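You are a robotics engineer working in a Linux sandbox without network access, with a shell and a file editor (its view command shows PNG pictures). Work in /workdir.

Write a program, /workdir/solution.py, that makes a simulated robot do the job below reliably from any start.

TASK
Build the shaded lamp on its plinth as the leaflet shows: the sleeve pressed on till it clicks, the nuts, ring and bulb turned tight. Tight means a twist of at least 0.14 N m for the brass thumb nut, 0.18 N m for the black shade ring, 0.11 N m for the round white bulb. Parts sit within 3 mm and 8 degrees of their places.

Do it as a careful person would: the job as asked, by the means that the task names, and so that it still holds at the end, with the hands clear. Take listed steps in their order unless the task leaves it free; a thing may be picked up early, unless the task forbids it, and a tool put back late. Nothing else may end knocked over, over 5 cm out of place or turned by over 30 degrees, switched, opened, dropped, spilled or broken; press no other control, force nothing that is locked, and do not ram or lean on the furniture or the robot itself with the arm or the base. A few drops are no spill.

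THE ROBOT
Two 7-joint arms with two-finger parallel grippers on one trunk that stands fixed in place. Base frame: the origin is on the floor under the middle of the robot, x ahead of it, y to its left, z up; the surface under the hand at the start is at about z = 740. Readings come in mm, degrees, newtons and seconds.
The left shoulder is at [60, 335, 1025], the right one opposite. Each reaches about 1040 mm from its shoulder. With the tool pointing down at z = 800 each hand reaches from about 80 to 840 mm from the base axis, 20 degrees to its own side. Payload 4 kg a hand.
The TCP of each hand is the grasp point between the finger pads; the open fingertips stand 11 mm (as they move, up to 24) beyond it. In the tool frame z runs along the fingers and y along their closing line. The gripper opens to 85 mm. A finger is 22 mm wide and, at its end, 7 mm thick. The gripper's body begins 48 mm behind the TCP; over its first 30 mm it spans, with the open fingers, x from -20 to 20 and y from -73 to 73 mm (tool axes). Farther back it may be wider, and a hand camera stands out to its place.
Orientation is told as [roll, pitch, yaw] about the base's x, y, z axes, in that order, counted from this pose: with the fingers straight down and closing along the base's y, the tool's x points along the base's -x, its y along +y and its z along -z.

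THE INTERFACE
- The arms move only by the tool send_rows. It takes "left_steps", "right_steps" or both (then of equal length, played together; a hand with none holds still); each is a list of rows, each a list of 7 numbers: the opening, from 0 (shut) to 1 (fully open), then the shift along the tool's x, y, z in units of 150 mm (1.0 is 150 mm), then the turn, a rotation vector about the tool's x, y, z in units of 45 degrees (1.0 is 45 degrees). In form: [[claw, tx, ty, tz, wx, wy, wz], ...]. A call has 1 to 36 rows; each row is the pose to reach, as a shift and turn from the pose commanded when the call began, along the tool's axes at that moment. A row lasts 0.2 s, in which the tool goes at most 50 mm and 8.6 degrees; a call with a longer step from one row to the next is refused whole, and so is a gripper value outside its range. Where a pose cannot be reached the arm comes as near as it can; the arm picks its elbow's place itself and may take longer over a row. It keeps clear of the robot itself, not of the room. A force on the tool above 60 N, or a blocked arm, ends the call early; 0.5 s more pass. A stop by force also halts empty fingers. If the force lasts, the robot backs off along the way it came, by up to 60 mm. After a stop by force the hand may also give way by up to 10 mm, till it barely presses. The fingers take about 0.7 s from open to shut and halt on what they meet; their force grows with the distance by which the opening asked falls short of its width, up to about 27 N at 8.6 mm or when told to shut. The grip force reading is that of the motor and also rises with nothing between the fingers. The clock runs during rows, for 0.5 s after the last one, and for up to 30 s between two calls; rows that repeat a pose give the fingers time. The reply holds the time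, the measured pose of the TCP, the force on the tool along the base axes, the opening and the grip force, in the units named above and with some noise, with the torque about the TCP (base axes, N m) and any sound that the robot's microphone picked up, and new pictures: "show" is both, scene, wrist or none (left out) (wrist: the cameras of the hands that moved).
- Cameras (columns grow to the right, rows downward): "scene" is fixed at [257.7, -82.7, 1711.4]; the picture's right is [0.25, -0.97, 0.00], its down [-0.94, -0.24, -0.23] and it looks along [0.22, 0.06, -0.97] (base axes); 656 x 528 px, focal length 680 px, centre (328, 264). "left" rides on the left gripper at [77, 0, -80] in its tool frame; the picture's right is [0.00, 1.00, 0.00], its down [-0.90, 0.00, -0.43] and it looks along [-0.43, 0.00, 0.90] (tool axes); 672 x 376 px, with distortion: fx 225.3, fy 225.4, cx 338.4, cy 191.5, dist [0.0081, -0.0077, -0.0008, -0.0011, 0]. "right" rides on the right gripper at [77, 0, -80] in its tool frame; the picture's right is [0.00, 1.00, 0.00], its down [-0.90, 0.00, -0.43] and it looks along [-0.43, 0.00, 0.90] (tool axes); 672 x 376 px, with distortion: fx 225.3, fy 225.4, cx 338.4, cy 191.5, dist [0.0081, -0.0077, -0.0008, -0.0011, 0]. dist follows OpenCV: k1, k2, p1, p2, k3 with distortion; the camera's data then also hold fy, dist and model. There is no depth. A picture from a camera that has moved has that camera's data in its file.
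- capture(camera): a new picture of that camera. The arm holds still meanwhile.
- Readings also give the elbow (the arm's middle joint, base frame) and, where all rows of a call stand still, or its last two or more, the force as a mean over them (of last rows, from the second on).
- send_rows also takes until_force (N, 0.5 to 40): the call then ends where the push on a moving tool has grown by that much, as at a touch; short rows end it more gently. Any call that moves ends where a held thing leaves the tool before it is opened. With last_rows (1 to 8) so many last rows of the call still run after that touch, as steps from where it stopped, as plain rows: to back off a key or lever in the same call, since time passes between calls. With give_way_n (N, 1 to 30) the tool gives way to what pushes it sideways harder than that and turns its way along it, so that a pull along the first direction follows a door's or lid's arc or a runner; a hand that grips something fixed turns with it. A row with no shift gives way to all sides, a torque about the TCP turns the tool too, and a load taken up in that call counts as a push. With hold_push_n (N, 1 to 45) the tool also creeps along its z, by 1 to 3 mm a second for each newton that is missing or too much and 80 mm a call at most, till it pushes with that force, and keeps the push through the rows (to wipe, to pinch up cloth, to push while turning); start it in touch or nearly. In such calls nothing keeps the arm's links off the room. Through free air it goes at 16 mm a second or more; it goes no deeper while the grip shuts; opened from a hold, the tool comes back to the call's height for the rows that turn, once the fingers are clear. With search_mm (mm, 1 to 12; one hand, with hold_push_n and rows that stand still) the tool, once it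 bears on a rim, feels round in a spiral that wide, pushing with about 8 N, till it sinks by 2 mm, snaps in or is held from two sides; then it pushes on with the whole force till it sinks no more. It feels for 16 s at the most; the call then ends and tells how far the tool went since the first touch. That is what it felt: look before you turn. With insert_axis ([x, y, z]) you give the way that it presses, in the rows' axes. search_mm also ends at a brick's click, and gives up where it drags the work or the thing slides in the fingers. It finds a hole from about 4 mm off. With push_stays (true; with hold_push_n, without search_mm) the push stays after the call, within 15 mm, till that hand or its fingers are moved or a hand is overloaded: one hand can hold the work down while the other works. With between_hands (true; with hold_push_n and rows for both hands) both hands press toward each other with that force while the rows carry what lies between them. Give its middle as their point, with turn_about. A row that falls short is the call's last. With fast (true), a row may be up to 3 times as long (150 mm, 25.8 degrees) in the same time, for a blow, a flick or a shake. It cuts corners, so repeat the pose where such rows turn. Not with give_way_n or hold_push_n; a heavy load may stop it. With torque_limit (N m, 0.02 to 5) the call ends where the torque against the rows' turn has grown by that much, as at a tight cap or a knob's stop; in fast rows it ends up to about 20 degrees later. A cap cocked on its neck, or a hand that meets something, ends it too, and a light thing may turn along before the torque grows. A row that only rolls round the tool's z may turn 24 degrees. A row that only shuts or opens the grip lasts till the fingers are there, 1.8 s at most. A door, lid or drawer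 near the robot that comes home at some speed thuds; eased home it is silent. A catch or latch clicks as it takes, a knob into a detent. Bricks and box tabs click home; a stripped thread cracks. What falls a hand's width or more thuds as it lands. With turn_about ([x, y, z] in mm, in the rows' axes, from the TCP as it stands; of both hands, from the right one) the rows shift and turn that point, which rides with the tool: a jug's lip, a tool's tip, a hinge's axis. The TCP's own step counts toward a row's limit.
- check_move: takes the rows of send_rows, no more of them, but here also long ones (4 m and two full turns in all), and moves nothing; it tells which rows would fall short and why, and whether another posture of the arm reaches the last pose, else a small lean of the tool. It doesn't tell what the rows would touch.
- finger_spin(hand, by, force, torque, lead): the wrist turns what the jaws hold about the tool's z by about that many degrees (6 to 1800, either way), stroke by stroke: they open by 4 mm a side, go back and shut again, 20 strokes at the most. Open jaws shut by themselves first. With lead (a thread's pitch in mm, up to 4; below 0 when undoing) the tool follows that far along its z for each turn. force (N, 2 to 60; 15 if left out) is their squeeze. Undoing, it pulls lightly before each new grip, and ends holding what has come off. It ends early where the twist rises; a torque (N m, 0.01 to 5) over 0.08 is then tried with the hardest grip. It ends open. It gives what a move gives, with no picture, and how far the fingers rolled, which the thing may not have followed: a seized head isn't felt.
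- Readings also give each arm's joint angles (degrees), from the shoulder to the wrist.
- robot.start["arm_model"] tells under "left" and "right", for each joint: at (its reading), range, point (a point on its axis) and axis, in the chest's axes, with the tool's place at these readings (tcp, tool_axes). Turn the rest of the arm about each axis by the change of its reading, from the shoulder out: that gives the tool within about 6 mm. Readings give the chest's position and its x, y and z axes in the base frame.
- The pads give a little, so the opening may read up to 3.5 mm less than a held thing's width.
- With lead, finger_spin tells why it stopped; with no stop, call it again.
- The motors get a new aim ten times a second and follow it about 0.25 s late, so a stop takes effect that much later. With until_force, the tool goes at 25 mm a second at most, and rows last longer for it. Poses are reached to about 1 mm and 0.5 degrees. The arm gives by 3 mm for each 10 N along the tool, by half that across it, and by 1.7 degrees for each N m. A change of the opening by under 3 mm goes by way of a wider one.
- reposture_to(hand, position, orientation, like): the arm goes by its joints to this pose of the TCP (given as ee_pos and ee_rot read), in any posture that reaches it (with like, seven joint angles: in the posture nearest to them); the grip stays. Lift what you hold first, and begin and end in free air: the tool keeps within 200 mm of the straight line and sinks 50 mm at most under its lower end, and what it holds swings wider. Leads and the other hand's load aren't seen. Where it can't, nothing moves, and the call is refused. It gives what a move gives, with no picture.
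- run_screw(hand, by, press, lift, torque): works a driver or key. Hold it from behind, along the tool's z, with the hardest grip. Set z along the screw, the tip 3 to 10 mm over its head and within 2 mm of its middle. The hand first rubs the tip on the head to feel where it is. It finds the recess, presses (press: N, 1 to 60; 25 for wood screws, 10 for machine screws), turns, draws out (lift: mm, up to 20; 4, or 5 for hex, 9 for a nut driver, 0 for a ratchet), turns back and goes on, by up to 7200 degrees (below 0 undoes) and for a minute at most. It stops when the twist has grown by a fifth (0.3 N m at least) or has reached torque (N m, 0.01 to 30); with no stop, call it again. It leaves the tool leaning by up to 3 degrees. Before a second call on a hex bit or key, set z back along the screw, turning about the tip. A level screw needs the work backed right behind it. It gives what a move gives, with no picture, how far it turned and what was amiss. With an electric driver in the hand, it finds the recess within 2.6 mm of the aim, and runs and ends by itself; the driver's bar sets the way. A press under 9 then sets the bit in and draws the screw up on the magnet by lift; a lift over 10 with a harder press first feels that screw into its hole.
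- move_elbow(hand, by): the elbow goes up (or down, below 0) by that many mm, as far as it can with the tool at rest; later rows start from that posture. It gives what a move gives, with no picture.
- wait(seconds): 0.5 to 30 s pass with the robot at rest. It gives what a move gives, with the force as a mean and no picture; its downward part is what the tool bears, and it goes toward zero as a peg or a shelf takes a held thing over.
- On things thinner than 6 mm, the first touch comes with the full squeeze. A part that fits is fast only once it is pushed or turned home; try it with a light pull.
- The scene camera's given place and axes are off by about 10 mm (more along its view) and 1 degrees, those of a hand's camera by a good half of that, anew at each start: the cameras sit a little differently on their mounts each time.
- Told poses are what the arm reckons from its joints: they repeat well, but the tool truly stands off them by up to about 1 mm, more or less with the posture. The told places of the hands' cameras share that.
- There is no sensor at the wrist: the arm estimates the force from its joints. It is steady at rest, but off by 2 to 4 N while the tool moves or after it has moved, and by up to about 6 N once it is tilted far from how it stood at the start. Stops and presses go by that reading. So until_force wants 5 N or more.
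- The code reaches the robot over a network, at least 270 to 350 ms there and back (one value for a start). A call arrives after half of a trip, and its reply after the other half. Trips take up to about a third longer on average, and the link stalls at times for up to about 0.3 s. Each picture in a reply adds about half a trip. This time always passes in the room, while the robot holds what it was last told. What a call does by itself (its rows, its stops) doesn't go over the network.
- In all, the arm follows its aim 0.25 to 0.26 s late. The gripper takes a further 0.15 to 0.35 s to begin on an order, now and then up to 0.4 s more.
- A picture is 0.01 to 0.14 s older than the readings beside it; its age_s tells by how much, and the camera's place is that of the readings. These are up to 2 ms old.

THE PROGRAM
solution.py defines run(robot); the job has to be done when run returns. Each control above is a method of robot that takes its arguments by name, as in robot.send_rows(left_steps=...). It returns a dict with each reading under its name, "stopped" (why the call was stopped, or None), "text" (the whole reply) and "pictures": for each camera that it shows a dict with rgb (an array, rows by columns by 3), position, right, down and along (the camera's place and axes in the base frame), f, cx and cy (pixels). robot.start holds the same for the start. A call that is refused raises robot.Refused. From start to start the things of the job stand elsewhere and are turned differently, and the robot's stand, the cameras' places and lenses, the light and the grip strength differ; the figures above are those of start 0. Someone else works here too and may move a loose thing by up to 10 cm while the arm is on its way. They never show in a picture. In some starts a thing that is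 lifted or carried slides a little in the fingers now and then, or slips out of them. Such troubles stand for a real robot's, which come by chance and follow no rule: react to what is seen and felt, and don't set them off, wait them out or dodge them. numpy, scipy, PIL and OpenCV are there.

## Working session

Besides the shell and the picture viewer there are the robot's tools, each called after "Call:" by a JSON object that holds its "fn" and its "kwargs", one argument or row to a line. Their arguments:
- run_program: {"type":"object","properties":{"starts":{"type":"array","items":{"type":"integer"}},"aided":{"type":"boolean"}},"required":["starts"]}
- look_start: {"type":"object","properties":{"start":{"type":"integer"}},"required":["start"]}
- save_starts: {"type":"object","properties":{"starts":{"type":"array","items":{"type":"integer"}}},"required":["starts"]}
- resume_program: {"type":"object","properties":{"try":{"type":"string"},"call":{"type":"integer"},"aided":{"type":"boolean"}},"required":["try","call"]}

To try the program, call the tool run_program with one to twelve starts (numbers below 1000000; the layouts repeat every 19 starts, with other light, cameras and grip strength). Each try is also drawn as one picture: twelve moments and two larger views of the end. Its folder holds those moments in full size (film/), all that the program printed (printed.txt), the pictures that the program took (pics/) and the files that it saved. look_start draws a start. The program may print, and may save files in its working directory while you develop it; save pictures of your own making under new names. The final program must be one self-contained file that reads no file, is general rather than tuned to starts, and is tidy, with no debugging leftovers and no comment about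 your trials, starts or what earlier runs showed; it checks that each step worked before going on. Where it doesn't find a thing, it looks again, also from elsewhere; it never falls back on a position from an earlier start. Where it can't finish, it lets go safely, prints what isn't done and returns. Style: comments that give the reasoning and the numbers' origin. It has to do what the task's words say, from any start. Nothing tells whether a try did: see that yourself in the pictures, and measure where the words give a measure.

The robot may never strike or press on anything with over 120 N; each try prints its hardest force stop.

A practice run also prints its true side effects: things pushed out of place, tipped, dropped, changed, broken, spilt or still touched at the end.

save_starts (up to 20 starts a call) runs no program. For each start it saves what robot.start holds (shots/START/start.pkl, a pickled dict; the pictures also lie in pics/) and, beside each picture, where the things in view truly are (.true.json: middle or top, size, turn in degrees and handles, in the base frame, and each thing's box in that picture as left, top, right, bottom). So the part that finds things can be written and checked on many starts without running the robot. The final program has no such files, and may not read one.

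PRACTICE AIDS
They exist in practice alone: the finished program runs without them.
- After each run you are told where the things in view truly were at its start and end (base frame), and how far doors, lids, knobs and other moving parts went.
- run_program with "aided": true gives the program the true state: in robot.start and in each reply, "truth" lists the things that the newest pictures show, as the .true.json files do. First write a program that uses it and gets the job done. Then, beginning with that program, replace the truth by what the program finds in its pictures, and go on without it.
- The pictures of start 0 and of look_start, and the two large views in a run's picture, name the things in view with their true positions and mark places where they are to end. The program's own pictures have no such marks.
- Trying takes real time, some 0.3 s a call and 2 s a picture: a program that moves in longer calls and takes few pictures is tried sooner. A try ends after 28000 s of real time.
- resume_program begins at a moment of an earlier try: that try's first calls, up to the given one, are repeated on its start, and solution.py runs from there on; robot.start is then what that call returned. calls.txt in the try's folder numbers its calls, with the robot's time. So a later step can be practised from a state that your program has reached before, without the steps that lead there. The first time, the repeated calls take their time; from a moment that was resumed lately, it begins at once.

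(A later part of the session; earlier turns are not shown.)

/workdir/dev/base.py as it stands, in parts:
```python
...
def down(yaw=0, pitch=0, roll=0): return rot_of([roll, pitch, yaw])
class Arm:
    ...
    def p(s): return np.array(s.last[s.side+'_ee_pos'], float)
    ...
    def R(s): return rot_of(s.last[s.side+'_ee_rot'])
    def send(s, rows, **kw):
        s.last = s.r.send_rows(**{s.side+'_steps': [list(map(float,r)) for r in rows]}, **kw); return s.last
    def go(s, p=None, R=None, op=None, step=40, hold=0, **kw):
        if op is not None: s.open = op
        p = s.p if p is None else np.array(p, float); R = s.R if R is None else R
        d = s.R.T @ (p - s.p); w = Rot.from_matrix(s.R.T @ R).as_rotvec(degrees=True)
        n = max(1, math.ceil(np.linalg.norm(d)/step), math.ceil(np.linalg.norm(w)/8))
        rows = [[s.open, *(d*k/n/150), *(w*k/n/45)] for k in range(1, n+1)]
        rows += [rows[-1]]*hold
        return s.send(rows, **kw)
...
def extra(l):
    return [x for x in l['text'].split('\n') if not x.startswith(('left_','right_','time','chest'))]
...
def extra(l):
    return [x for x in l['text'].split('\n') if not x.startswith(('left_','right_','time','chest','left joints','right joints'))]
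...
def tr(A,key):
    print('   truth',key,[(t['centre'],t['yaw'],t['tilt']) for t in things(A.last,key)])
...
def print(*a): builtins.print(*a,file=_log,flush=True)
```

```bash
cd /workdir; cut -c1-200 runs/010_start90/log.txt
```

```text
regrip t113/205 [574.5, -40.0, 833.4] [0.4, 0.0, 90.0] F [0.4, 0.7, 0.6] Tz -0.19 w 38.9 ff 29.7 j7 32.9  
side x 0 [575.6, -40.3, 833.4] F [-0.4, 0.6, 0.7] T [-0.33, -0.16, -0.16] []
side x 1 [575.6, -40.3, 833.4] F [-0.3, 0.2, 0.8] T [-0.32, -0.17, -0.16] []
side x 2 [576.2, -40.1, 833.4] F [-1.6, 1.1, 1.5] T [-0.32, 0.03, -0.12] []
side x 3 [576.3, -40.1, 833.4] F [-1.9, 0.6, 1.7] T [-0.22, 0.13, -0.05] []
side x 4 [576.5, -40.1, 833.5] F [-3.1, 0.4, 1.4] T [-0.17, 0.18, 0.05] []
side x 5 [576.6, -40.2, 833.5] F [-3.0, 0.5, 1.4] T [-0.21, 0.18, 0.05] []
side x 6 [577.0, -40.1, 833.5] F [-4.0, 0.5, 1.2] T [-0.18, 0.39, 0.1] []
side x 7 [577.2, -40.1, 833.5] F [-6.4, 1.5, 1.2] T [-0.32, 0.39, 0.16] []
regrip t133/262 [575.7, -40.2, 835.8] [0.1, -0.1, 89.9] F [0.7, -0.2, -1.5] Tz -0.1 w 38.9 ff 29.7 j7 33.0  
side y 0 [575.3, -39.3, 835.8] F [0.3, 0.3, -1.3] T [-0.14, -0.19, -0.1] []
side y 1 [575.1, -38.8, 835.8] F [0.2, -1.5, -1.0] T [-0.14, -0.21, -0.16] []
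side y 2 [574.9, -38.3, 835.7] F [0.4, -1.6, -1.2] T [-0.28, -0.09, -0.1] []
side y 3 [574.8, -38.3, 835.7] F [1.3, -2.2, -1.6] T [-0.36, -0.05, -0.12] []
side y 4 [574.8, -38.2, 835.8] F [1.4, -2.1, -1.9] T [-0.37, -0.03, -0.14] []
side y 5 [574.7, -38.1, 835.9] F [1.1, -3.7, -1.2] T [-0.39, -0.16, -0.15] []
side y 6 [574.7, -37.8, 836.2] F [0.7, -4.8, -1.2] T [-0.52, -0.22, -0.09] []
side y 7 [574.8, -37.5, 836.2] F [0.7, -4.9, -1.0] T [-0.47, -0.21, -0.09] []
regrip t153/318 [575.0, -39.7, 836.3] [0.1, -0.1, 90.0] F [0.4, 0.3, 0.5] Tz -0.12 w 38.9 ff 30.0 j7 32.9  
up 0 [574.8, -40.0, 836.7] F [-0.1, 0.4, 0.9] T [-0.24, -0.33, -0.08] []
up 1 [574.9, -40.0, 837.5] F [0.1, 0.3, 0.4] T [-0.25, -0.34, -0.09] []
up 2 [575.2, -39.9, 839.1] F [-0.9, 0.9, -0.9] T [-0.43, -0.35, -0.19] []
up 3 [574.8, -39.8, 839.9] F [-1.5, 2.0, -0.6] T [-0.46, -0.47, -0.14] []
up 4 [575.0, -40.0, 840.8] F [-1.7, 0.6, -1.3] T [-0.19, -0.5, -0.11] []
up 5 [575.0, -40.0, 841.8] F [-0.5, 0.3, -1.0] T [-0.16, -0.29, -0.12] []
up 6 [575.0, -39.8, 842.7] F [-0.5, 0.4, -1.2] T [-0.19, -0.31, -0.14] []
up 7 [574.8, -40.1, 843.6] F [-1.5, 0.9, -0.8] T [-0.31, -0.43, -0.04] []
up 8 [574.7, -40.0, 844.5] F [-1.3, 1.3, 0.2] T [-0.43, -0.44, 0.0] []
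up 9 [574.6, -40.1, 845.7] F [-0.4, 1.5, 0.4] T [-0.44, -0.22, -0.05] []
up 10 [574.6, -39.9, 846.9] F [-0.7, 2.6, -1.7] T [-0.69, -0.32, -0.02] []
up 11 [574.8, -40.1, 847.6] F [-1.1, 2.7, -2.3] T [-0.65, -0.37, -0.01] []
regrip t179/376 [575.1, -40.6, 835.8] [-0.4, 0.2, 90.0] F [0.6, -1.9, 3.3] Tz 0.11 w 38.9 ff 29.8 j7 32.7  
tilt 0 [575.3, -40.5, 835.9] F [-0.4, -1.9, 3.9] T [-0.22, -0.44, 0.16] []
tilt 1 [575.7, -40.4, 836.1] F [-0.5, -2.0, 3.2] T [-0.08, -0.39, 0.11] []
tilt 2 [576.0, -40.3, 836.2] F [1.1, -2.1, 3.7] T [-0.18, -0.41, 0.03] []
tilt 3 [576.7, -40.4, 836.5] F [1.0, -2.3, 4.2] T [-0.23, -0.61, 0.01] []
tilt 4 [577.2, -40.3, 836.7] F [2.3, -0.9, 2.4] T [-0.25, -0.46, -0.01] []
tilt 5 [577.3, -40.3, 836.9] F [3.9, -1.3, 1.1] T [-0.26, -0.39, -0.01] []
tilt 6 [577.5, -40.3, 837.0] F [3.0, -1.6, 2.0] T [-0.29, -0.59, 0.02] []
tilt 7 [577.6, -40.4, 837.1] F [2.5, -2.5, 2.3] T [-0.12, -0.55, 0.09] []
regrip t199/435 [575.2, -40.6, 836.3] [0.3, -0.2, 89.9] F [-1.4, 0.6, 0.4] Tz 0.01 w 38.9 ff 29.7 j7 33.5  
down 0 [575.3, -40.6, 836.3] F [-1.7, 0.6, 2.6] T [-0.45, -0.35, 0.0] []
down 1 [575.3, -40.6, 836.3] F [-2.4, 1.1, 5.7] T [-0.36, -0.27, 0.02] []
down 2 [575.3, -40.7, 836.3] F [-3.0, 1.2, 7.4] T [-0.3, -0.3, 0.02] []
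down 3 [575.4, -40.7, 836.3] F [-4.0, 2.5, 9.9] T [-0.34, -0.29, 0.04] []
down 4 [575.4, -40.8, 836.2] F [-3.9, 2.6, 11.0] T [-0.31, -0.19, 0.01] []
down 5 [575.5, -40.9, 836.2] F [-4.6, 3.5, 13.4] T [-0.33, -0.15, -0.02] []
down 6 [575.6, -40.9, 836.2] F [-5.0, 3.9, 14.6] T [-0.31, -0.12, 0.0] []
down 7 [575.7, -41.0, 836.2] F [-4.9, 3.3, 17.0] T [-0.35, -0.07, 0.05] []
regrip t218/485 [575.3, -39.2, 833.5] [0.3, 0.0, 90.4] F [0.8, 1.4, 0.4] Tz 0.18 w 38.9 ff 29.6 j7 33.2  
   truth sleeve [([576.0, -39.0, 808.0], 76.0, 0)]
```

```bash
cd /workdir; cut -c1-210 runs/007_start14/log.txt | sed -n '1,200p' | grep -v '^   truth' | head -70; sed -n '/^def run/,$p' runs/007_start14/solution.py | sed -n '20,70p'; cut -c1-100 runs/009_start33/calls.txt | awk '$2>268 && $2<290'
```

```text
{'stopped': None, 'text': 'right hand would fall short: row 1, 2, 3 (row 1: joint 6, 7 at its end (1 is at the shoulder); short by 1.0 mm and 89.0 degrees; no clear posture reaches the last pose from here)', 'r
{'stopped': None, 'text': 'every row is in reach', 'every row is in reach': '', 'truth': [{'name': 'porcelain lamp holder', 'centre': [626.0, 161.0, 759.0], 'size': [116.0, 44.0, 14.0], 'yaw': 97.0, 'tilt': 0, 
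{'stopped': None, 'text': 'every row is in reach', 'every row is in reach': '', 'truth': [{'name': 'porcelain lamp holder', 'centre': [626.0, 161.0, 759.0], 'size': [116.0, 44.0, 14.0], 'yaw': 97.0, 'tilt': 0, 
down t19/28 [575.1, -40.3, 797.9] [-0.1, 0.0, 90.0] F [-1.3, 0.1, 2.0] Tz 0.04 w 43.9 ff 19.9 j7 52.3 stopped in row 10 (left hand): the force on the tool changed by as much as was asked 
down t35/46 [575.1, -40.5, 814.6] [0.1, 0.1, 89.9] F [-0.2, 0.4, 2.2] Tz 0.15 w 28.1 ff 19.9 j7 52.2 stopped in row 7 (left hand): the force on the tool changed by as much as was asked 
down t51/67 [575.6, -40.2, 829.7] [-0.1, 0.1, 90.0] F [0.0, 0.7, 2.2] Tz 0.09 w 38.9 ff 19.3 j7 51.7 stopped in row 10 (left hand): the force on the tool changed by as much as was asked ['heard: snap']
push t52/70 [576.0, -40.3, 829.4] [0.0, 0.2, 90.1] F [-3.3, 2.7, 11.6] Tz 0.17 w 38.9 ff 19.3 j7 51.6  
pre t64/83 [545.6, -316.9, 796.1] [49.1, 0.1, -20.0] F [1.6, 0.7, 3.2] Tz 0.09 w 9.4 ff 0.0 j7 157.6  
in t67/86 [552.7, -297.6, 779.8] [49.1, 0.1, -20.0] F [1.1, 0.1, 2.0] Tz 0.04 w 9.4 ff 0.1 j7 156.3  
shut t68/89 [552.7, -297.5, 779.7] [49.0, 0.1, -20.0] F [0.7, -0.5, 1.7] Tz 0.03 w 2.9 ff 15.6 j7 156.2  
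lift t70/92 [551.7, -296.7, 870.2] [48.8, 0.0, -20.1] F [1.5, 1.2, -2.2] Tz -0.13 w 2.9 ff 15.6 j7 153.0  
over t74/98 [552.1, -103.5, 865.6] [49.3, -0.1, -20.0] F [2.3, 1.4, -0.6] Tz -0.02 w 2.9 ff 15.7 j7 133.6  
down t80/109 [551.1, -104.7, 831.0] [49.3, -0.2, -20.0] F [2.3, 1.4, 1.0] Tz 0.05 w 2.9 ff 15.0 j7 134.4 stopped in row 20 (right hand): the force on the tool changed by as much as was asked 
out t83/115 [543.4, -126.5, 851.1] [48.9, -0.4, -20.0] F [1.9, 1.9, -0.8] Tz -0.08 w 11.9 ff 0.0 j7 134.6  
ring t92/125 [441.0, -39.5, 777.2] [0.2, -0.2, -20.0] F [-0.1, 0.2, -0.7] Tz -0.07 w 55.4 ff 19.9 j7 90.6  
down t100/142 [574.8, -40.1, 839.2] [-0.2, -0.2, -19.9] F [0.4, -1.3, 1.4] Tz 0.02 w 55.4 ff 20.0 j7 109.1 stopped in row 13 (right hand): the force on the tool changed by as much as was asked ['heard: pop']
open t102/145 [574.9, -40.1, 839.2] [-0.2, -0.2, -19.9] F [0.6, -1.0, 1.3] Tz -0.03 w 62.6 ff 0.0 j7 109.1  
back t104/147 [574.6, -40.3, 839.0] [0.0, 0.1, 19.9] F [0.3, 3.0, 2.0] Tz -0.06 w 62.6 ff 0.1 j7 137.1  
shut t105/150 [574.5, -40.1, 839.3] [-0.1, 0.1, 19.7] F [-0.4, 1.7, 1.9] Tz -0.09 w 55.4 ff 19.3 j7 136.9  
turn t111/175 [574.7, -39.7, 838.3] [-0.1, 0.0, 59.7] F [1.1, 1.8, 2.7] Tz -0.08 w 55.4 ff 19.4 j7 -119.3  
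open t113/178 [574.8, -39.9, 837.5] [-0.1, 0.0, 59.8] F [1.1, 1.0, 1.7] Tz -0.15 w 62.6 ff 0.0 j7 -119.2  
back t119/184 [575.0, -40.3, 837.5] [-0.4, 0.1, 20.0] F [-0.7, 0.6, 0.4] Tz 0.02 w 62.6 ff 0.1 j7 136.9  
shut t121/188 [574.6, -40.0, 837.7] [-0.3, 0.0, 20.0] F [0.3, 0.7, 0.3] Tz 0.01 w 55.4 ff 19.5 j7 136.8  
turn t126/213 [574.8, -40.4, 836.8] [-0.3, 0.0, 59.8] F [0.6, 0.0, 3.2] Tz -0.02 w 55.4 ff 19.9 j7 -119.0  
open t128/217 [574.7, -40.5, 835.5] [-0.2, 0.0, 59.8] F [0.6, 0.8, 1.2] Tz -0.02 w 62.6 ff 0.0 j7 -119.1  
back t134/223 [574.5, -40.4, 835.4] [0.0, 0.0, 20.0] F [1.3, 0.9, 0.4] Tz -0.03 w 62.6 ff 0.1 j7 136.9  
shut t136/228 [574.5, -40.2, 835.5] [-0.2, 0.0, 19.7] F [0.0, 1.1, -0.7] Tz -0.1 w 54.0 ff 20.0 j7 136.7  
turn t141/255 [575.0, -40.7, 835.1] [-0.3, 0.1, 59.7] F [-0.9, 2.3, 1.5] Tz -0.11 w 54.0 ff 20.2 j7 -118.5  
open t143/259 [574.2, -40.0, 833.1] [-0.3, 0.1, 59.7] F [-0.2, 1.2, -0.3] Tz -0.03 w 63.7 ff 0.0 j7 -118.5  
back t148/266 [574.9, -40.6, 834.2] [-0.2, 0.1, 19.9] F [-0.3, 1.2, 1.0] Tz 0.02 w 63.7 ff 0.0 j7 134.0  
shut t150/269 [574.8, -40.5, 833.8] [-0.2, 0.1, 19.9] F [0.3, 0.8, -0.3] Tz -0.03 w 55.4 ff 19.7 j7 134.0  
turn t156/293 [574.8, -40.5, 833.0] [-0.3, 0.1, 59.9] F [-1.2, -0.1, 4.9] Tz -0.14 w 55.4 ff 19.3 j7 -113.6  
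open t158/296 [574.7, -40.4, 832.1] [-0.3, 0.1, 60.0] F [-0.8, 1.7, 1.6] Tz -0.08 w 62.6 ff 0.1 j7 -113.5  
back t163/301 [574.7, -39.8, 831.8] [-0.2, 0.1, 20.1] F [-1.3, -0.2, 0.4] Tz -0.03 w 62.6 ff 0.1 j7 135.1  
shut t165/305 [574.9, -40.1, 832.0] [-0.4, 0.2, 19.8] F [-0.5, -0.5, -0.2] Tz -0.05 w 55.4 ff 20.0 j7 134.9  
turn t171/327 [574.8, -40.1, 831.3] [-0.3, 0.2, 59.6] F [-0.6, 0.4, 3.1] Tz -0.19 w 55.4 ff 20.0 j7 -113.9  
open t172/330 [575.0, -40.1, 830.3] [-0.3, 0.2, 60.1] F [0.2, -0.2, 0.5] Tz -0.1 w 62.6 ff 0.0 j7 -113.4  
back t178/337 [574.5, -39.8, 830.8] [0.1, 0.1, 20.0] F [2.2, 0.4, 1.3] Tz -0.02 w 62.6 ff 0.1 j7 135.1  
shut t180/340 [574.7, -40.0, 830.0] [0.0, 0.1, 19.8] F [1.9, -0.7, 0.7] Tz -0.01 w 54.0 ff 19.8 j7 134.9  
turn t185/369 [574.9, -40.1, 829.5] [-0.1, 0.2, 59.7] F [-1.9, -1.8, 3.4] Tz -0.06 w 54.0 ff 20.1 j7 -113.7  
open t187/373 [574.9, -40.0, 828.3] [-0.1, 0.1, 59.8] F [-0.4, 0.5, 2.8] Tz -0.05 w 63.7 ff 0.0 j7 -113.5  
back t193/379 [574.2, -40.0, 828.2] [-0.2, 0.1, 20.1] F [1.5, 1.5, 2.4] Tz 0.01 w 63.7 ff 0.0 j7 134.8  
shut t195/383 [574.2, -40.0, 828.6] [-0.1, 0.0, 20.0] F [1.5, 1.7, 1.8] Tz -0.06 w 55.4 ff 19.6 j7 134.8  
turn t200/410 [574.1, -40.2, 827.6] [-0.1, 0.1, 59.5] F [0.0, 0.6, 3.5] Tz -0.11 w 55.4 ff 20.1 j7 -118.9  
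open t202/414 [574.3, -40.1, 826.5] [-0.1, 0.2, 60.0] F [-0.3, 1.1, 0.0] Tz -0.06 w 62.6 ff 0.0 j7 -118.5  
back t208/424 [574.3, -39.5, 826.4] [0.0, 0.0, 20.3] F [0.0, -0.1, 3.4] Tz -0.17 w 62.6 ff 0.0 j7 137.5  ['heard: snap']
shut t210/431 [574.2, -40.2, 826.9] [-0.1, 0.0, 20.0] F [0.6, -0.6, 3.3] Tz -0.11 w 54.4 ff 19.9 j7 137.3  
turn t211/439 [574.4, -39.4, 826.8] [0.0, 0.0, -7.9] F [0.1, 2.8, 0.9] Tz -0.24 w 54.4 ff 19.5 j7 118.1 stopped in row 3 (right hand): the torque grew by the amount asked 
still t213/448 [574.5, -39.4, 826.8] [0.0, 0.0, -7.5] F [0.0, 2.4, 0.4] Tz -0.2 w 54.4 ff 19.1 j7 118.4  
yaw -7.5
bulb t226/470 [459.2, -132.6, 817.8] [0.2, 0.1, -20.2] F [1.1, 1.0, 1.5] Tz -0.04 w 44.6 ff 19.7 j7 108.9  
down t236/487 [574.7, -39.6, 873.7] [-0.1, 0.0, -20.2] F [-1.1, -0.5, 2.4] Tz 0.06 w 44.6 ff 19.9 j7 113.9 stopped in row 15 (right hand): the force on the tool changed by as much as was asked 
open t238/490 [574.7, -39.6, 873.7] [-0.1, 0.1, -20.2] F [-0.7, -0.1, 2.3] Tz 0.08 w 51.8 ff 0.0 j7 113.9  
back t239/492 [575.3, -40.3, 873.3] [0.1, -0.1, 19.8] F [-0.3, 2.5, 2.2] Tz 0.03 w 51.8 ff 0.0 j7 141.0  
shut t242/496 [575.1, -39.8, 873.8] [0.1, 0.0, 20.0] F [0.7, 1.3, 0.0] Tz -0.01 w 44.6 ff 19.6 j7 141.2  
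turn t248/516 [575.0, -39.6, 870.8] [0.1, -0.2, 59.8] F [1.9, 0.5, 0.6] Tz -0.16 w 44.6 ff 20.0 j7 -118.2  
open t250/518 [574.9, -39.6, 870.8] [0.1, -0.2, 59.9] F [0.6, 0.4, 1.0] Tz -0.18 w 51.8 ff 0.1 j7 -118.2  
back t256/527 [574.0, -38.4, 870.1] [0.3, 0.1, 19.7] F [0.2, -0.1, 0.2] Tz 0.05 w 51.8 ff 0.1 j7 137.4  
shut t258/530 [574.5, -38.6, 870.4] [0.3, 0.0, 20.0] F [-0.2, 1.9, 2.9] Tz 0.08 w 44.6 ff 19.5 j7 137.7  
turn t264/546 [574.0, -38.8, 867.7] [0.2, -0.2, 59.7] F [1.0, 1.5, 2.3] Tz -0.07 w 44.6 ff 19.4 j7 -119.6  ['heard: pop']
open t265/550 [574.2, -38.7, 866.4] [0.2, -0.2, 59.7] F [2.0, 0.4, 0.3] Tz -0.1 w 51.8 ff 0.0 j7 -119.6  
back t271/556 [574.4, -39.0, 867.1] [0.1, -0.1, 20.0] F [0.1, 2.2, -0.4] Tz -0.13 w 51.8 ff 0.2 j7 137.3  
shut t273/559 [574.3, -38.7, 867.3] [0.0, -0.1, 20.1] F [0.1, 0.4, 1.9] Tz -0.13 w 44.6 ff 19.9 j7 137.4  
turn t279/580 [574.7, -38.7, 864.7] [0.0, -0.1, 59.6] F [1.3, 1.6, 3.1] Tz -0.16 w 44.6 ff 19.5 j7 -119.7  
open t280/583 [574.6, -38.8, 863.3] [0.1, -0.1, 60.0] F [0.0, 1.6, 1.5] Tz -0.13 w 51.8 ff 0.0 j7 -119.4  
back t286/590 [574.6, -39.0, 864.0] [0.3, -0.2, 20.0] F [1.8, 0.2, -0.4] Tz -0.1 w 51.8 ff 0.1 j7 137.2  
shut t288/594 [574.9, -39.0, 863.6] [0.2, -0.1, 19.8] F [1.0, -0.2, 0.3] Tz -0.16 w 44.6 ff 20.1 j7 137.1  
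turn t294/620 [574.7, -39.1, 863.1] [0.1, -0.4, 59.5] F [-0.5, -0.1, 5.8] Tz -0.1 w 44.6 ff 19.7 j7 -119.5  
open t296/626 [574.6, -39.0, 863.0] [0.0, -0.4, 59.5] F [2.2, 0.6, -1.2] Tz -0.05 w 51.8 ff 0.1 j7 -119.5  
back t301/633 [574.4, -39.3, 859.9] [0.4, 0.0, 20.1] F [0.3, 0.1, -1.0] Tz -0.05 w 51.8 ff 0.1 j7 137.3  
    L.to([P[0],P[1],801+19+tip(40)],down(90))
    L.dz(-20,until_force=6); L.st('down')
    L.still(3,hold_push_n=15); L.st('push')
    L.grip(60); L.dz(70,step=35); L.go([400,400,1000],down(0))
    # shade
    R=rot_of([49,0,-20]); er=np.array([math.cos(math.radians(-110)),math.sin(math.radians(-110)),0])
    def tcp(c): return np.array(c,float)+49*er+[0,0,11.9]-24*R[:,2]
    g=tcp([575,-235,752])
    A.go(g-60*R[:,2]+[0,0,60],R,op=10/85); A.to(g-25*R[:,2],R,show='wrist'); A.st('pre')
    A.go(g,R,step=4,until_force=6,show='wrist'); A.st('in'); tr(A,'enamel')
    A.grip(0,show='wrist'); A.st('shut'); tr(A,'enamel')
    A.dz(90,step=20,show='wrist'); A.st('lift'); tr(A,'enamel')
    A.to(tcp([*P,838]),R,show='wrist'); A.st('over'); tr(A,'enamel'); tr(A,'sleeve')
    s=things(A.last,'enamel')[0]['centre']; k=things(A.last,'sleeve')[0]['centre']
    A.go(A.p+[k[0]-s[0],k[1]-s[1],0],show='wrist'); tr(A,'enamel')
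    A.dz(-45,until_force=5,show='wrist'); A.st('down'); tr(A,'enamel')
    A.grip(12); A.go(A.p-30*R[:,2],step=10,show='wrist'); A.st('out'); tr(A,'enamel')
    A.dz(80,step=40)
    def screw(key,pitch,w,lim,n):
        for k in range(n):
            A.grip(w+7); A.st('open')
            A.roll(-(A.last['right_ee_rot'][2]*0+320) if k else -40); A.st('back')
            A.grip(0); A.st('shut')
            A.roll(320,feed=pitch*320/360,torque_limit=lim,show='wrist'); A.st('turn'); tr(A,key)
            if A.last['stopped']: break
        A.still(3); A.st('still')
    c=[441,-40]
    A.go([c[0],c[1],880],down(-20),op=75/85)
    A.to([c[0],c[1],757+tip(56)],down(-20),step=25); A.grip(0); A.st('ring'); A.dz(90,step=30)
    A.to([P[0],P[1],833+5+tip(56)],down(-20),show='wrist'); tr(A,'ring')
    A.dz(-30,until_force=6,show='wrist'); A.st('down'); tr(A,'ring')
    screw('ring',2,56,0.3,12)
    A.grip(66); A.dz(100,step=35,show='wrist'); tr(A,'ring'); tr(A,'enamel')
    y=A.last['right_ee_rot'][2]; print('yaw',y)
    A.roll(-(100-j7(A)))
    c=[459,-133]
    A.go([c[0],c[1],900],down(-20),op=70/85)
    A.to([c[0],c[1],808-12+tip(45)],down(-20),step=25); A.grip(0); A.st('bulb'); A.dz(90,step=30)
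    A.to([P[0],P[1],833+44+tip(45)],down(-20),show='wrist'); tr(A,'bulb')
    A.dz(-40,until_force=6,show='wrist'); A.st('down'); tr(A,'bulb')
    screw('bulb',3.6,45,0.2,6)
    A.grip(66); A.dz(70,step=35,show='wrist'); tr(A,'bulb')
104 268.7 s send_rows
105 270.8 s send_rows
106 272.3 s send_rows
107 274.1 s send_rows
108 275.3 s send_rows
109 276.8 s send_rows
110 279.6 s send_rows
111 281.4 s send_rows
112 282.6 s send_rows
113 283.7 s send_rows
114 284.9 s send_rows
115 287.2 s send_rows
```

```bash
cd /workdir; cp dev/base.py solution.py; cat >> solution.py <<'E'
def run(robot):
    A = Arm(robot, 'right'); A.open=0
    def heard(): return [x for x in extra(A.last) if 'heard' in x]
    def step(v, w=(0,0,0),**kw):
        v=A.R.T@np.array(v,float); w=A.R.T@np.array(w,float)
        r=[A.open,*(v/150),*(w/45)]
        A.send([r,r,r],**kw)
    def rep(n):
        l=A.last; print(n,l['right_ee_pos'],'F',l['right_ft_force'],'T',l['right_torque'],heard())
    rep('start')
    A.dz(-12); rep('pre')
    for k in range(16):
        step((0,0,-0.7)); rep(k)
    A.still(1,show='wrist'); tr(A,'ring'); tr(A,'sleeve')
    for k in range(12):
        step((0,0,1.5)); rep(k)
        if heard(): break
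    A.still(1,show='wrist'); tr(A,'ring'); tr(A,'sleeve')
E
```

```text
(no output)
```

Call:
{"fn": "resume_program", "kwargs": {
  "try": "009_start33",
  "call": 108,
  "aided": true
}}

```text
start 33: the program ran to its end; ended at 319 s after 31 calls; force stops 0; side effects: lamp ring is still touched; picture: runs/011_start33/film.png
truly, at the start (base frame, mm): porcelain lamp holder middle [626.0, 161.0, 759.0], turned 97.0 degrees; contact insert middle [552.0, 89.0, 761.0], turned -116.0 degrees; enamel lamp shade middle [575.0, -235.0, 763.0], turned -90.0 degrees; brass thumb nut middle [420.0, 163.0, 758.0], turned 52.0 degrees; brass thumb nut middle [534.0, 167.0, 758.0], turned 167.0 degrees; black holder sleeve middle [468.0, 104.0, 772.0], turned 77.0 degrees; black shade ring middle [441.0, -40.0, 758.0], turned 75.0 degrees; round white bulb middle [459.0, -133.0, 791.0], turned -97.0 degrees; orange pin keeper middle [535.0, -363.0, 758.0], turned -90.0 degrees; flat mains blade middle [545.0, -421.0, 766.0], turned -90.0 degrees; green circuit board middle [465.0, -425.0, 766.0], turned -90.0 degrees; lamp plinth middle [575.0, -40.0, 769.0], turned -90.0 degrees; shaded lamp work board middle [525.0, -40.0, 757.0], turned -90.0 degrees; flat mains blade middle [545.0, -459.0, 766.0], turned -90.0 degrees; shaded lamp leaflet middle [791.0, -38.0, 873.0], turned -86.0 degrees; night light back shell middle [541.0, -555.0, 783.0], turned -90.0 degrees
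truly, at the end (base frame, mm): porcelain lamp holder middle [575.0, -41.0, 781.0], turned 90.0 degrees; contact insert middle [575.0, -41.0, 789.0], turned -118.0 degrees; enamel lamp shade middle [575.0, -42.0, 816.0], turned -92.0 degrees; brass thumb nut middle [420.0, 163.0, 758.0], turned 51.0 degrees; brass thumb nut middle [574.0, 5.0, 786.0], turned 117.0 degrees; black holder sleeve middle [575.0, -41.0, 808.0], turned 77.0 degrees; black shade ring middle [575.0, -41.0, 835.0], turned 75.0 degrees; round white bulb middle [459.0, -133.0, 791.0], turned -98.0 degrees; lamp plinth middle [574.0, -41.0, 769.0], turned -90.0 degrees; shaded lamp work board middle [525.0, -40.0, 757.0], turned -90.0 degrees; shaded lamp leaflet middle [791.0, -38.0, 873.0], turned -86.0 degrees; orange pin keeper middle [535.0, -363.0, 758.0], turned -90.0 degrees; flat mains blade middle [545.0, -421.0, 766.0], turned -90.0 degrees; green circuit board middle [465.0, -425.0, 766.0], turned -90.0 degrees; flat mains blade middle [545.0, -459.0, 766.0], turned -90.0 degrees
```

```bash
cd /workdir; cut -c1-200 runs/011_start33/log.txt
```

```text
start [574.9, -41.6, 858.9] F [-0.3, 1.7, -2.4] T [-0.3, -0.1, 0.11] []
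pre [574.3, -41.2, 846.4] F [-0.1, 1.9, 0.2] T [-0.25, -0.09, 0.17] []
0 [574.4, -41.3, 846.7] F [-0.5, 1.6, 0.3] T [-0.25, -0.15, 0.16] []
1 [574.2, -41.1, 845.5] F [-1.5, 0.9, 0.4] T [-0.1, -0.26, 0.11] []
2 [574.4, -41.1, 844.4] F [-1.6, 1.0, 0.6] T [-0.17, -0.29, 0.14] []
3 [574.4, -41.1, 844.4] F [-1.5, 1.1, 0.5] T [-0.19, -0.27, 0.14] []
4 [574.3, -41.0, 843.3] F [-2.1, 1.2, 0.0] T [-0.16, -0.37, 0.1] []
5 [573.9, -41.2, 842.1] F [-0.2, 1.0, -0.3] T [-0.13, -0.01, 0.14] []
6 [574.0, -41.2, 842.2] F [-0.5, 1.5, 0.0] T [-0.2, -0.02, 0.15] []
7 [574.5, -40.8, 841.0] F [0.4, 1.9, -1.1] T [-0.27, -0.01, 0.09] []
8 [575.0, -40.7, 840.6] F [-1.5, 2.6, -1.3] T [-0.3, -0.27, 0.1] []
9 [575.0, -40.6, 839.2] F [-1.7, 3.4, -2.5] T [-0.31, -0.36, 0.09] []
10 [575.0, -40.6, 839.2] F [-1.6, 3.4, -3.3] T [-0.32, -0.31, 0.1] []
11 [574.9, -40.7, 839.1] F [-0.1, 4.5, 0.4] T [-0.26, -0.21, 0.12] []
12 [574.9, -40.7, 839.1] F [0.1, 4.4, -0.1] T [-0.25, -0.13, 0.12] []
13 [574.9, -40.6, 839.1] F [-1.2, 2.7, 2.3] T [-0.24, -0.2, 0.09] []
14 [574.9, -40.6, 839.1] F [-1.9, 2.8, 4.3] T [-0.32, -0.21, 0.13] []
15 [575.0, -40.6, 839.1] F [-1.8, 2.7, 4.7] T [-0.31, -0.2, 0.12] []
   truth ring [([575.0, -41.0, 821.0], 74.0, 0)]
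   truth sleeve [([575.0, -41.0, 808.0], 77.0, 0)]
0 [575.0, -40.7, 839.1] F [-1.3, 2.6, 3.4] T [-0.25, -0.22, 0.15] []
1 [575.0, -40.7, 839.1] F [-1.3, 2.7, 1.8] T [-0.25, -0.36, 0.13] []
2 [575.0, -40.6, 839.2] F [-1.7, 2.7, -3.0] T [-0.28, -0.39, 0.09] []
3 [574.5, -41.4, 841.3] F [-1.7, 2.3, -2.2] T [-0.37, -0.19, 0.09] []
4 [574.5, -41.7, 843.5] F [-1.3, 2.2, -1.2] T [-0.39, -0.08, 0.07] []
5 [574.6, -41.5, 844.3] F [-0.6, 2.5, -1.8] T [-0.46, 0.06, 0.07] []
6 [574.6, -41.5, 846.4] F [-1.4, 2.2, -0.6] T [-0.34, -0.19, 0.06] []
7 [574.5, -41.6, 847.3] F [-1.0, 1.1, -1.1] T [-0.19, -0.14, 0.08] []
8 [574.5, -41.5, 849.0] F [-1.3, 1.1, 0.1] T [-0.16, -0.09, -0.08] []
9 [575.0, -40.5, 850.8] F [-1.6, 1.2, -0.7] T [-0.27, -0.27, -0.01] []
10 [574.8, -40.8, 851.9] F [-1.3, 1.2, -0.9] T [-0.27, -0.2, 0.0] []
11 [574.8, -40.6, 853.8] F [-1.8, 2.1, -1.6] T [-0.35, -0.24, -0.08] []
   truth ring [([575.0, -41.0, 835.0], 75.0, 0)]
   truth sleeve [([575.0, -41.0, 808.0], 77.0, 0)]
```

```bash
cd /workdir; cp dev/base.py solution.py; cat >> solution.py <<'E'
def run(robot):
    A = Arm(robot, 'right'); A.open=0
    def heard(): return [x for x in extra(A.last) if 'heard' in x]
    def step(v, w=(0,0,0),**kw):
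        v=A.R.T@np.array(v,float); w=A.R.T@np.array(w,float)
        r=[A.open,*(v/150),*(w/45)]
        A.send([r,r,r],**kw)
    def rep(n):
        l=A.last; print(n,l['right_ee_pos'],'F',l['right_ft_force'],'T',l['right_torque'],heard())
    rep('start')
    A.dz(-18); rep('pre')
    for k in range(16):
        step((0,0,-0.8)); rep(k)
        if A.last['right_ft_force'][2]>22: break
    A.still(1,show='wrist'); tr(A,'ring'); tr(A,'sleeve')
    for k in range(16):
        step((0,0,1.5)); rep(k)
    A.still(1,show='wrist'); tr(A,'ring'); tr(A,'sleeve')
    for k in range(4):
        A.dz(-8); rep('dn')
        if A.p[2]<852: break
    A.dz(-18,until_force=6); rep('fast')
    A.still(1,show='wrist'); tr(A,'ring'); tr(A,'sleeve')
    for k in range(12):
        step((0,0,1.5)); rep(k)
    A.still(1,show='wrist'); tr(A,'ring'); tr(A,'sleeve'); tr(A,'enamel')
E
```

```text
(no output)
```

Call:
{"fn": "resume_program", "kwargs": {
  "try": "009_start33",
  "call": 108,
  "aided": true
}}

```text
start 33: the program ran to its end; ended at 348 s after 51 calls; force stops 0; side effects: lamp ring is still touched; picture: runs/012_start33/film.png
truly, at the start (base frame, mm): porcelain lamp holder middle [626.0, 161.0, 759.0], turned 97.0 degrees; contact insert middle [552.0, 89.0, 761.0], turned -116.0 degrees; enamel lamp shade middle [575.0, -235.0, 763.0], turned -90.0 degrees; brass thumb nut middle [420.0, 163.0, 758.0], turned 52.0 degrees; brass thumb nut middle [534.0, 167.0, 758.0], turned 167.0 degrees; black holder sleeve middle [468.0, 104.0, 772.0], turned 77.0 degrees; black shade ring middle [441.0, -40.0, 758.0], turned 75.0 degrees; round white bulb middle [459.0, -133.0, 791.0], turned -97.0 degrees; orange pin keeper middle [535.0, -363.0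, 758.0], turned -90.0 degrees; flat mains blade middle [545.0, -421.0, 766.0], turned -90.0 degrees; green circuit board middle [465.0, -425.0, 766.0], turned -90.0 degrees; lamp plinth middle [575.0, -40.0, 769.0], turned -90.0 degrees; shaded lamp work board middle [525.0, -40.0, 757.0], turned -90.0 degrees; flat mains blade middle [545.0, -459.0, 766.0], turned -90.0 degrees; shaded lamp leaflet middle [791.0, -38.0, 873.0], turned -86.0 degrees; night light back shell middle [541.0, -555.0, 783.0], turned -90.0 degrees
truly, at the end (base frame, mm): porcelain lamp holder middle [575.0, -41.0, 781.0], turned 91.0 degrees; contact insert middle [575.0, -41.0, 789.0], turned -116.0 degrees; enamel lamp shade middle [575.0, -42.0, 816.0], turned -91.0 degrees; brass thumb nut middle [420.0, 163.0, 758.0], turned 52.0 degrees; brass thumb nut middle [574.0, 6.0, 786.0], turned 118.0 degrees; black holder sleeve middle [575.0, -41.0, 808.0], turned 77.0 degrees; black shade ring middle [574.0, -42.0, 839.0], turned 74.0 degrees; round white bulb middle [459.0, -133.0, 791.0], turned -97.0 degrees; lamp plinth middle [574.0, -40.0, 769.0], turned -89.0 degrees; shaded lamp work board middle [525.0, -40.0, 757.0], turned -90.0 degrees; shaded lamp leaflet middle [791.0, -38.0, 873.0], turned -86.0 degrees; orange pin keeper middle [535.0, -363.0, 758.0], turned -90.0 degrees; flat mains blade middle [545.0, -421.0, 766.0], turned -90.0 degrees; green circuit board middle [465.0, -425.0, 766.0], turned -90.0 degrees; flat mains blade middle [545.0, -459.0, 766.0], turned -90.0 degrees
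```

```bash
cd /workdir; cut -c1-200 runs/012_start33/log.txt
```

```text
start [574.9, -41.6, 858.9] F [-0.3, 1.7, -2.4] T [-0.3, -0.1, 0.11] []
pre [574.7, -40.9, 841.0] F [-2.0, 0.4, -0.4] T [0.06, -0.41, 0.14] []
0 [574.4, -41.0, 839.3] F [-1.8, 0.4, -1.5] T [-0.01, -0.3, 0.17] ['heard: pop']
1 [574.6, -40.8, 839.3] F [-2.3, -0.2, -1.0] T [0.07, -0.36, 0.15] []
2 [574.6, -40.9, 839.2] F [-2.4, -0.9, 1.9] T [0.09, -0.31, 0.15] []
3 [574.6, -40.8, 839.2] F [-2.2, -0.4, 2.3] T [0.05, -0.33, 0.13] []
4 [574.6, -40.8, 839.2] F [-2.9, -0.8, 4.1] T [0.05, -0.34, 0.15] []
5 [574.7, -40.8, 839.2] F [-3.1, -0.6, 5.7] T [-0.05, -0.28, 0.16] []
6 [574.7, -40.8, 839.1] F [-3.7, -0.5, 7.5] T [-0.1, -0.28, 0.15] []
7 [574.7, -40.7, 839.1] F [-4.1, -0.7, 9.0] T [-0.14, -0.24, 0.16] []
8 [574.8, -40.6, 839.1] F [-4.0, -0.4, 8.9] T [-0.15, -0.28, 0.16] []
9 [574.8, -40.6, 839.1] F [-3.3, 0.8, 9.4] T [-0.2, -0.26, 0.15] []
10 [574.9, -40.6, 839.1] F [-3.5, 0.8, 10.6] T [-0.22, -0.21, 0.16] []
11 [574.9, -40.6, 839.1] F [-3.7, 0.1, 12.0] T [-0.24, -0.18, 0.16] []
12 [575.2, -40.3, 839.1] F [-3.7, -0.1, 13.5] T [-0.28, -0.13, 0.15] []
13 [575.2, -40.3, 839.1] F [-3.9, 0.2, 13.6] T [-0.3, -0.2, 0.16] []
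14 [575.3, -40.2, 839.1] F [-4.2, 0.0, 15.8] T [-0.32, -0.16, 0.16] []
15 [575.4, -40.2, 839.1] F [-4.7, -0.5, 17.4] T [-0.33, -0.14, 0.17] []
   truth ring [([576.0, -41.0, 820.0], 74.0, 0)]
   truth sleeve [([576.0, -41.0, 808.0], 77.0, 0)]
0 [575.5, -40.1, 839.1] F [-4.2, -0.4, 15.9] T [-0.29, -0.17, 0.2] []
1 [575.6, -40.1, 839.1] F [-3.8, 0.5, 12.7] T [-0.29, -0.23, 0.17] []
2 [575.7, -40.0, 839.1] F [-3.5, 0.9, 11.2] T [-0.34, -0.28, 0.16] []
3 [575.7, -40.0, 839.1] F [-2.9, 1.7, 8.0] T [-0.34, -0.33, 0.16] []
4 [575.7, -40.0, 839.1] F [-2.4, 2.3, 6.1] T [-0.34, -0.3, 0.17] []
5 [575.7, -40.0, 839.1] F [-1.2, 2.9, 3.3] T [-0.33, -0.28, 0.18] []
6 [575.4, -40.4, 839.1] F [-0.8, 4.0, 2.0] T [-0.37, -0.37, 0.22] []
7 [574.9, -40.8, 839.4] F [-0.9, 2.4, -1.6] T [-0.21, -0.17, 0.17] []
8 [574.9, -40.7, 841.4] F [-0.2, 2.9, -2.5] T [-0.12, -0.15, 0.06] []
9 [574.7, -41.3, 842.7] F [-0.7, 2.6, -1.9] T [-0.42, -0.18, 0.05] []
10 [574.8, -41.2, 844.2] F [-1.6, 0.8, -2.7] T [-0.19, -0.25, 0.04] []
11 [574.7, -41.1, 845.9] F [-2.2, 1.9, -2.8] T [-0.35, -0.26, -0.01] []
12 [574.6, -41.2, 847.3] F [-2.0, 1.4, -2.6] T [-0.14, -0.31, 0.04] []
13 [574.7, -41.1, 848.9] F [-0.9, 1.1, -1.8] T [-0.12, -0.19, -0.01] []
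14 [574.6, -41.2, 850.4] F [-1.0, 2.0, -1.7] T [-0.24, -0.05, 0.04] []
15 [574.6, -40.7, 851.8] F [-2.1, 2.2, -1.3] T [-0.24, -0.2, 0.04] []
   truth ring [([575.0, -42.0, 833.0], 74.0, 0)]
   truth sleeve [([575.0, -42.0, 820.0], 77.0, 0)]
dn [574.3, -41.0, 843.6] F [-1.9, 1.8, -0.8] T [-0.27, -0.3, 0.18] []
fast [575.2, -40.2, 839.0] F [-2.9, 2.7, -0.3] T [-0.34, -0.43, 0.11] ['heard: snap']
   truth ring [([575.0, -41.0, 821.0], 74.0, 0)]
   truth sleeve [([575.0, -41.0, 808.0], 77.0, 0)]
0 [574.9, -40.2, 839.1] F [0.0, 5.3, -2.7] T [-0.29, -0.24, 0.14] []
1 [574.2, -41.5, 842.1] F [-0.5, 3.0, -0.7] T [-0.26, -0.2, 0.1] []
2 [574.1, -41.2, 843.5] F [-1.9, 1.9, -1.6] T [-0.22, -0.32, 0.03] []
3 [574.1, -41.6, 844.7] F [-2.7, 1.3, -2.4] T [-0.13, -0.35, 0.08] []
4 [574.3, -41.3, 846.9] F [-2.4, 1.4, -1.1] T [-0.15, -0.3, -0.01] []
5 [574.4, -41.2, 847.8] F [-2.8, 0.8, -0.4] T [-0.1, -0.35, -0.04] []
6 [574.2, -41.3, 850.0] F [-1.2, 0.7, -0.7] T [-0.11, -0.17, -0.02] []
7 [574.1, -41.2, 850.8] F [-1.1, 1.1, -0.6] T [-0.12, -0.17, -0.08] []
8 [574.2, -41.2, 853.0] F [-1.5, 0.7, -1.2] T [-0.14, -0.28, -0.09] []
9 [574.1, -41.2, 853.8] F [-0.4, 1.0, -1.2] T [-0.21, -0.15, -0.12] []
10 [574.1, -41.4, 855.8] F [0.0, 1.5, -1.3] T [-0.32, -0.04, 0.01] []
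11 [574.2, -41.4, 857.4] F [0.8, -0.2, -1.6] T [0.0, 0.04, -0.02] []
   truth ring [([574.0, -42.0, 839.0], 74.0, 0)]
   truth sleeve [([575.0, -41.0, 808.0], 77.0, 0)]
   truth enamel [([575.0, -42.0, 816.0], -91.0, 0)]
```

```bash
cd /workdir; cp dev/base.py solution.py; cat >> solution.py <<'E'
def run(robot):
    A = Arm(robot, 'right'); A.open=0
    def heard(): return [x for x in extra(A.last) if 'heard' in x]
    def step(v, w=(0,0,0),**kw):
        v=A.R.T@np.array(v,float); w=A.R.T@np.array(w,float)
        r=[A.open,*(v/150),*(w/45)]
        A.send([r,r,r],**kw)
    def rep(n):
        l=A.last; print(n,l['right_ee_pos'],l['right_ee_rot'],'F',l['right_ft_force'],'T',l['right_torque'],'w',l['right_grip_width'],l['right_finger_force'],heard())
    def look(): A.still(1,show='wrist'); tr(A,'ring'); tr(A,'sleeve')
    rep('start')
    A.dz(-15); rep('pre')
    A.grip(63); rep('drop'); look()
    A.to([575,-40.7,838.5],down(10)); rep('at')
    A.grip(53); rep('light')
    A.roll(300,feed=2.6*300/360+1); rep('turn'); look()
    A.grip(63); A.roll(-170); A.to([575,-40.7,836],down(A.last['right_ee_rot'][2])); A.grip(0); rep('grip')
    def resnap():
        A.dz(12,step=4); rep('up'); A.go([575,-40.7,A.p[2]],down(A.last['right_ee_rot'][2])); A.dz(-16,until_force=8); rep('resnap'); look()
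    def regrip():
        A.grip(63); A.to([575,-40.7,836],down(A.last['right_ee_rot'][2])); A.grip(0); rep('regrip')
    for name,v,w,n in (('up',(0,0,1.2),(0,0,0),16),('side x',(1.2,0,0),(0,0,0),14),('tilt',(0,0,0),(1,0,0),8)):
        for k in range(n):
            step(v,w); rep(name)
            if heard(): break
        if heard(): resnap()
        regrip()
    look()
E
```

```text
(no output)
```

Call:
{"fn": "resume_program", "kwargs": {
  "try": "009_start33",
  "call": 108,
  "aided": true
}}

```text
start 33: the program ran to its end; ended at 373 s after 64 calls; force stops 0; side effects: lamp ring is still touched; picture: runs/013_start33/film.png
truly, at the start (base frame, mm): porcelain lamp holder middle [626.0, 161.0, 759.0], turned 97.0 degrees; contact insert middle [552.0, 89.0, 761.0], turned -116.0 degrees; enamel lamp shade middle [575.0, -235.0, 763.0], turned -90.0 degrees; brass thumb nut middle [420.0, 163.0, 758.0], turned 52.0 degrees; brass thumb nut middle [534.0, 167.0, 758.0], turned 167.0 degrees; black holder sleeve middle [468.0, 104.0, 772.0], turned 77.0 degrees; black shade ring middle [441.0, -40.0, 758.0], turned 75.0 degrees; round white bulb middle [459.0, -133.0, 791.0], turned -97.0 degrees; orange pin keeper middle [535.0, -363.0, 758.0], turned -90.0 degrees; flat mains blade middle [545.0, -421.0, 766.0], turned -90.0 degrees; green circuit board middle [465.0, -425.0, 766.0], turned -90.0 degrees; lamp plinth middle [575.0, -40.0, 769.0], turned -90.0 degrees; shaded lamp work board middle [525.0, -40.0, 757.0], turned -90.0 degrees; flat mains blade middle [545.0, -459.0, 766.0], turned -90.0 degrees; shaded lamp leaflet middle [791.0, -38.0, 873.0], turned -86.0 degrees; night light back shell middle [541.0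, -555.0, 783.0], turned -90.0 degrees
truly, at the end (base frame, mm): porcelain lamp holder middle [577.0, -40.0, 781.0], turned 91.0 degrees; contact insert middle [576.0, -40.0, 789.0], turned -118.0 degrees; enamel lamp shade middle [576.0, -39.0, 817.0], turned -96.0 degrees; brass thumb nut middle [420.0, 163.0, 758.0], turned 52.0 degrees; brass thumb nut middle [576.0, 7.0, 786.0], turned 118.0 degrees; black holder sleeve middle [576.0, -39.0, 809.0], turned 75.0 degrees; black shade ring middle [576.0, -39.0, 820.0], turned 135.0 degrees; round white bulb middle [459.0, -133.0, 791.0], turned -97.0 degrees; lamp plinth middle [576.0, -39.0, 769.0], turned -89.0 degrees; shaded lamp work board middle [525.0, -40.0, 757.0], turned -90.0 degrees; shaded lamp leaflet middle [791.0, -38.0, 873.0], turned -86.0 degrees; orange pin keeper middle [535.0, -363.0, 758.0], turned -90.0 degrees; flat mains blade middle [545.0, -421.0, 766.0], turned -90.0 degrees; green circuit board middle [465.0, -425.0, 766.0], turned -90.0 degrees; flat mains blade middle [545.0, -459.0, 766.0], turned -90.0 degrees
```

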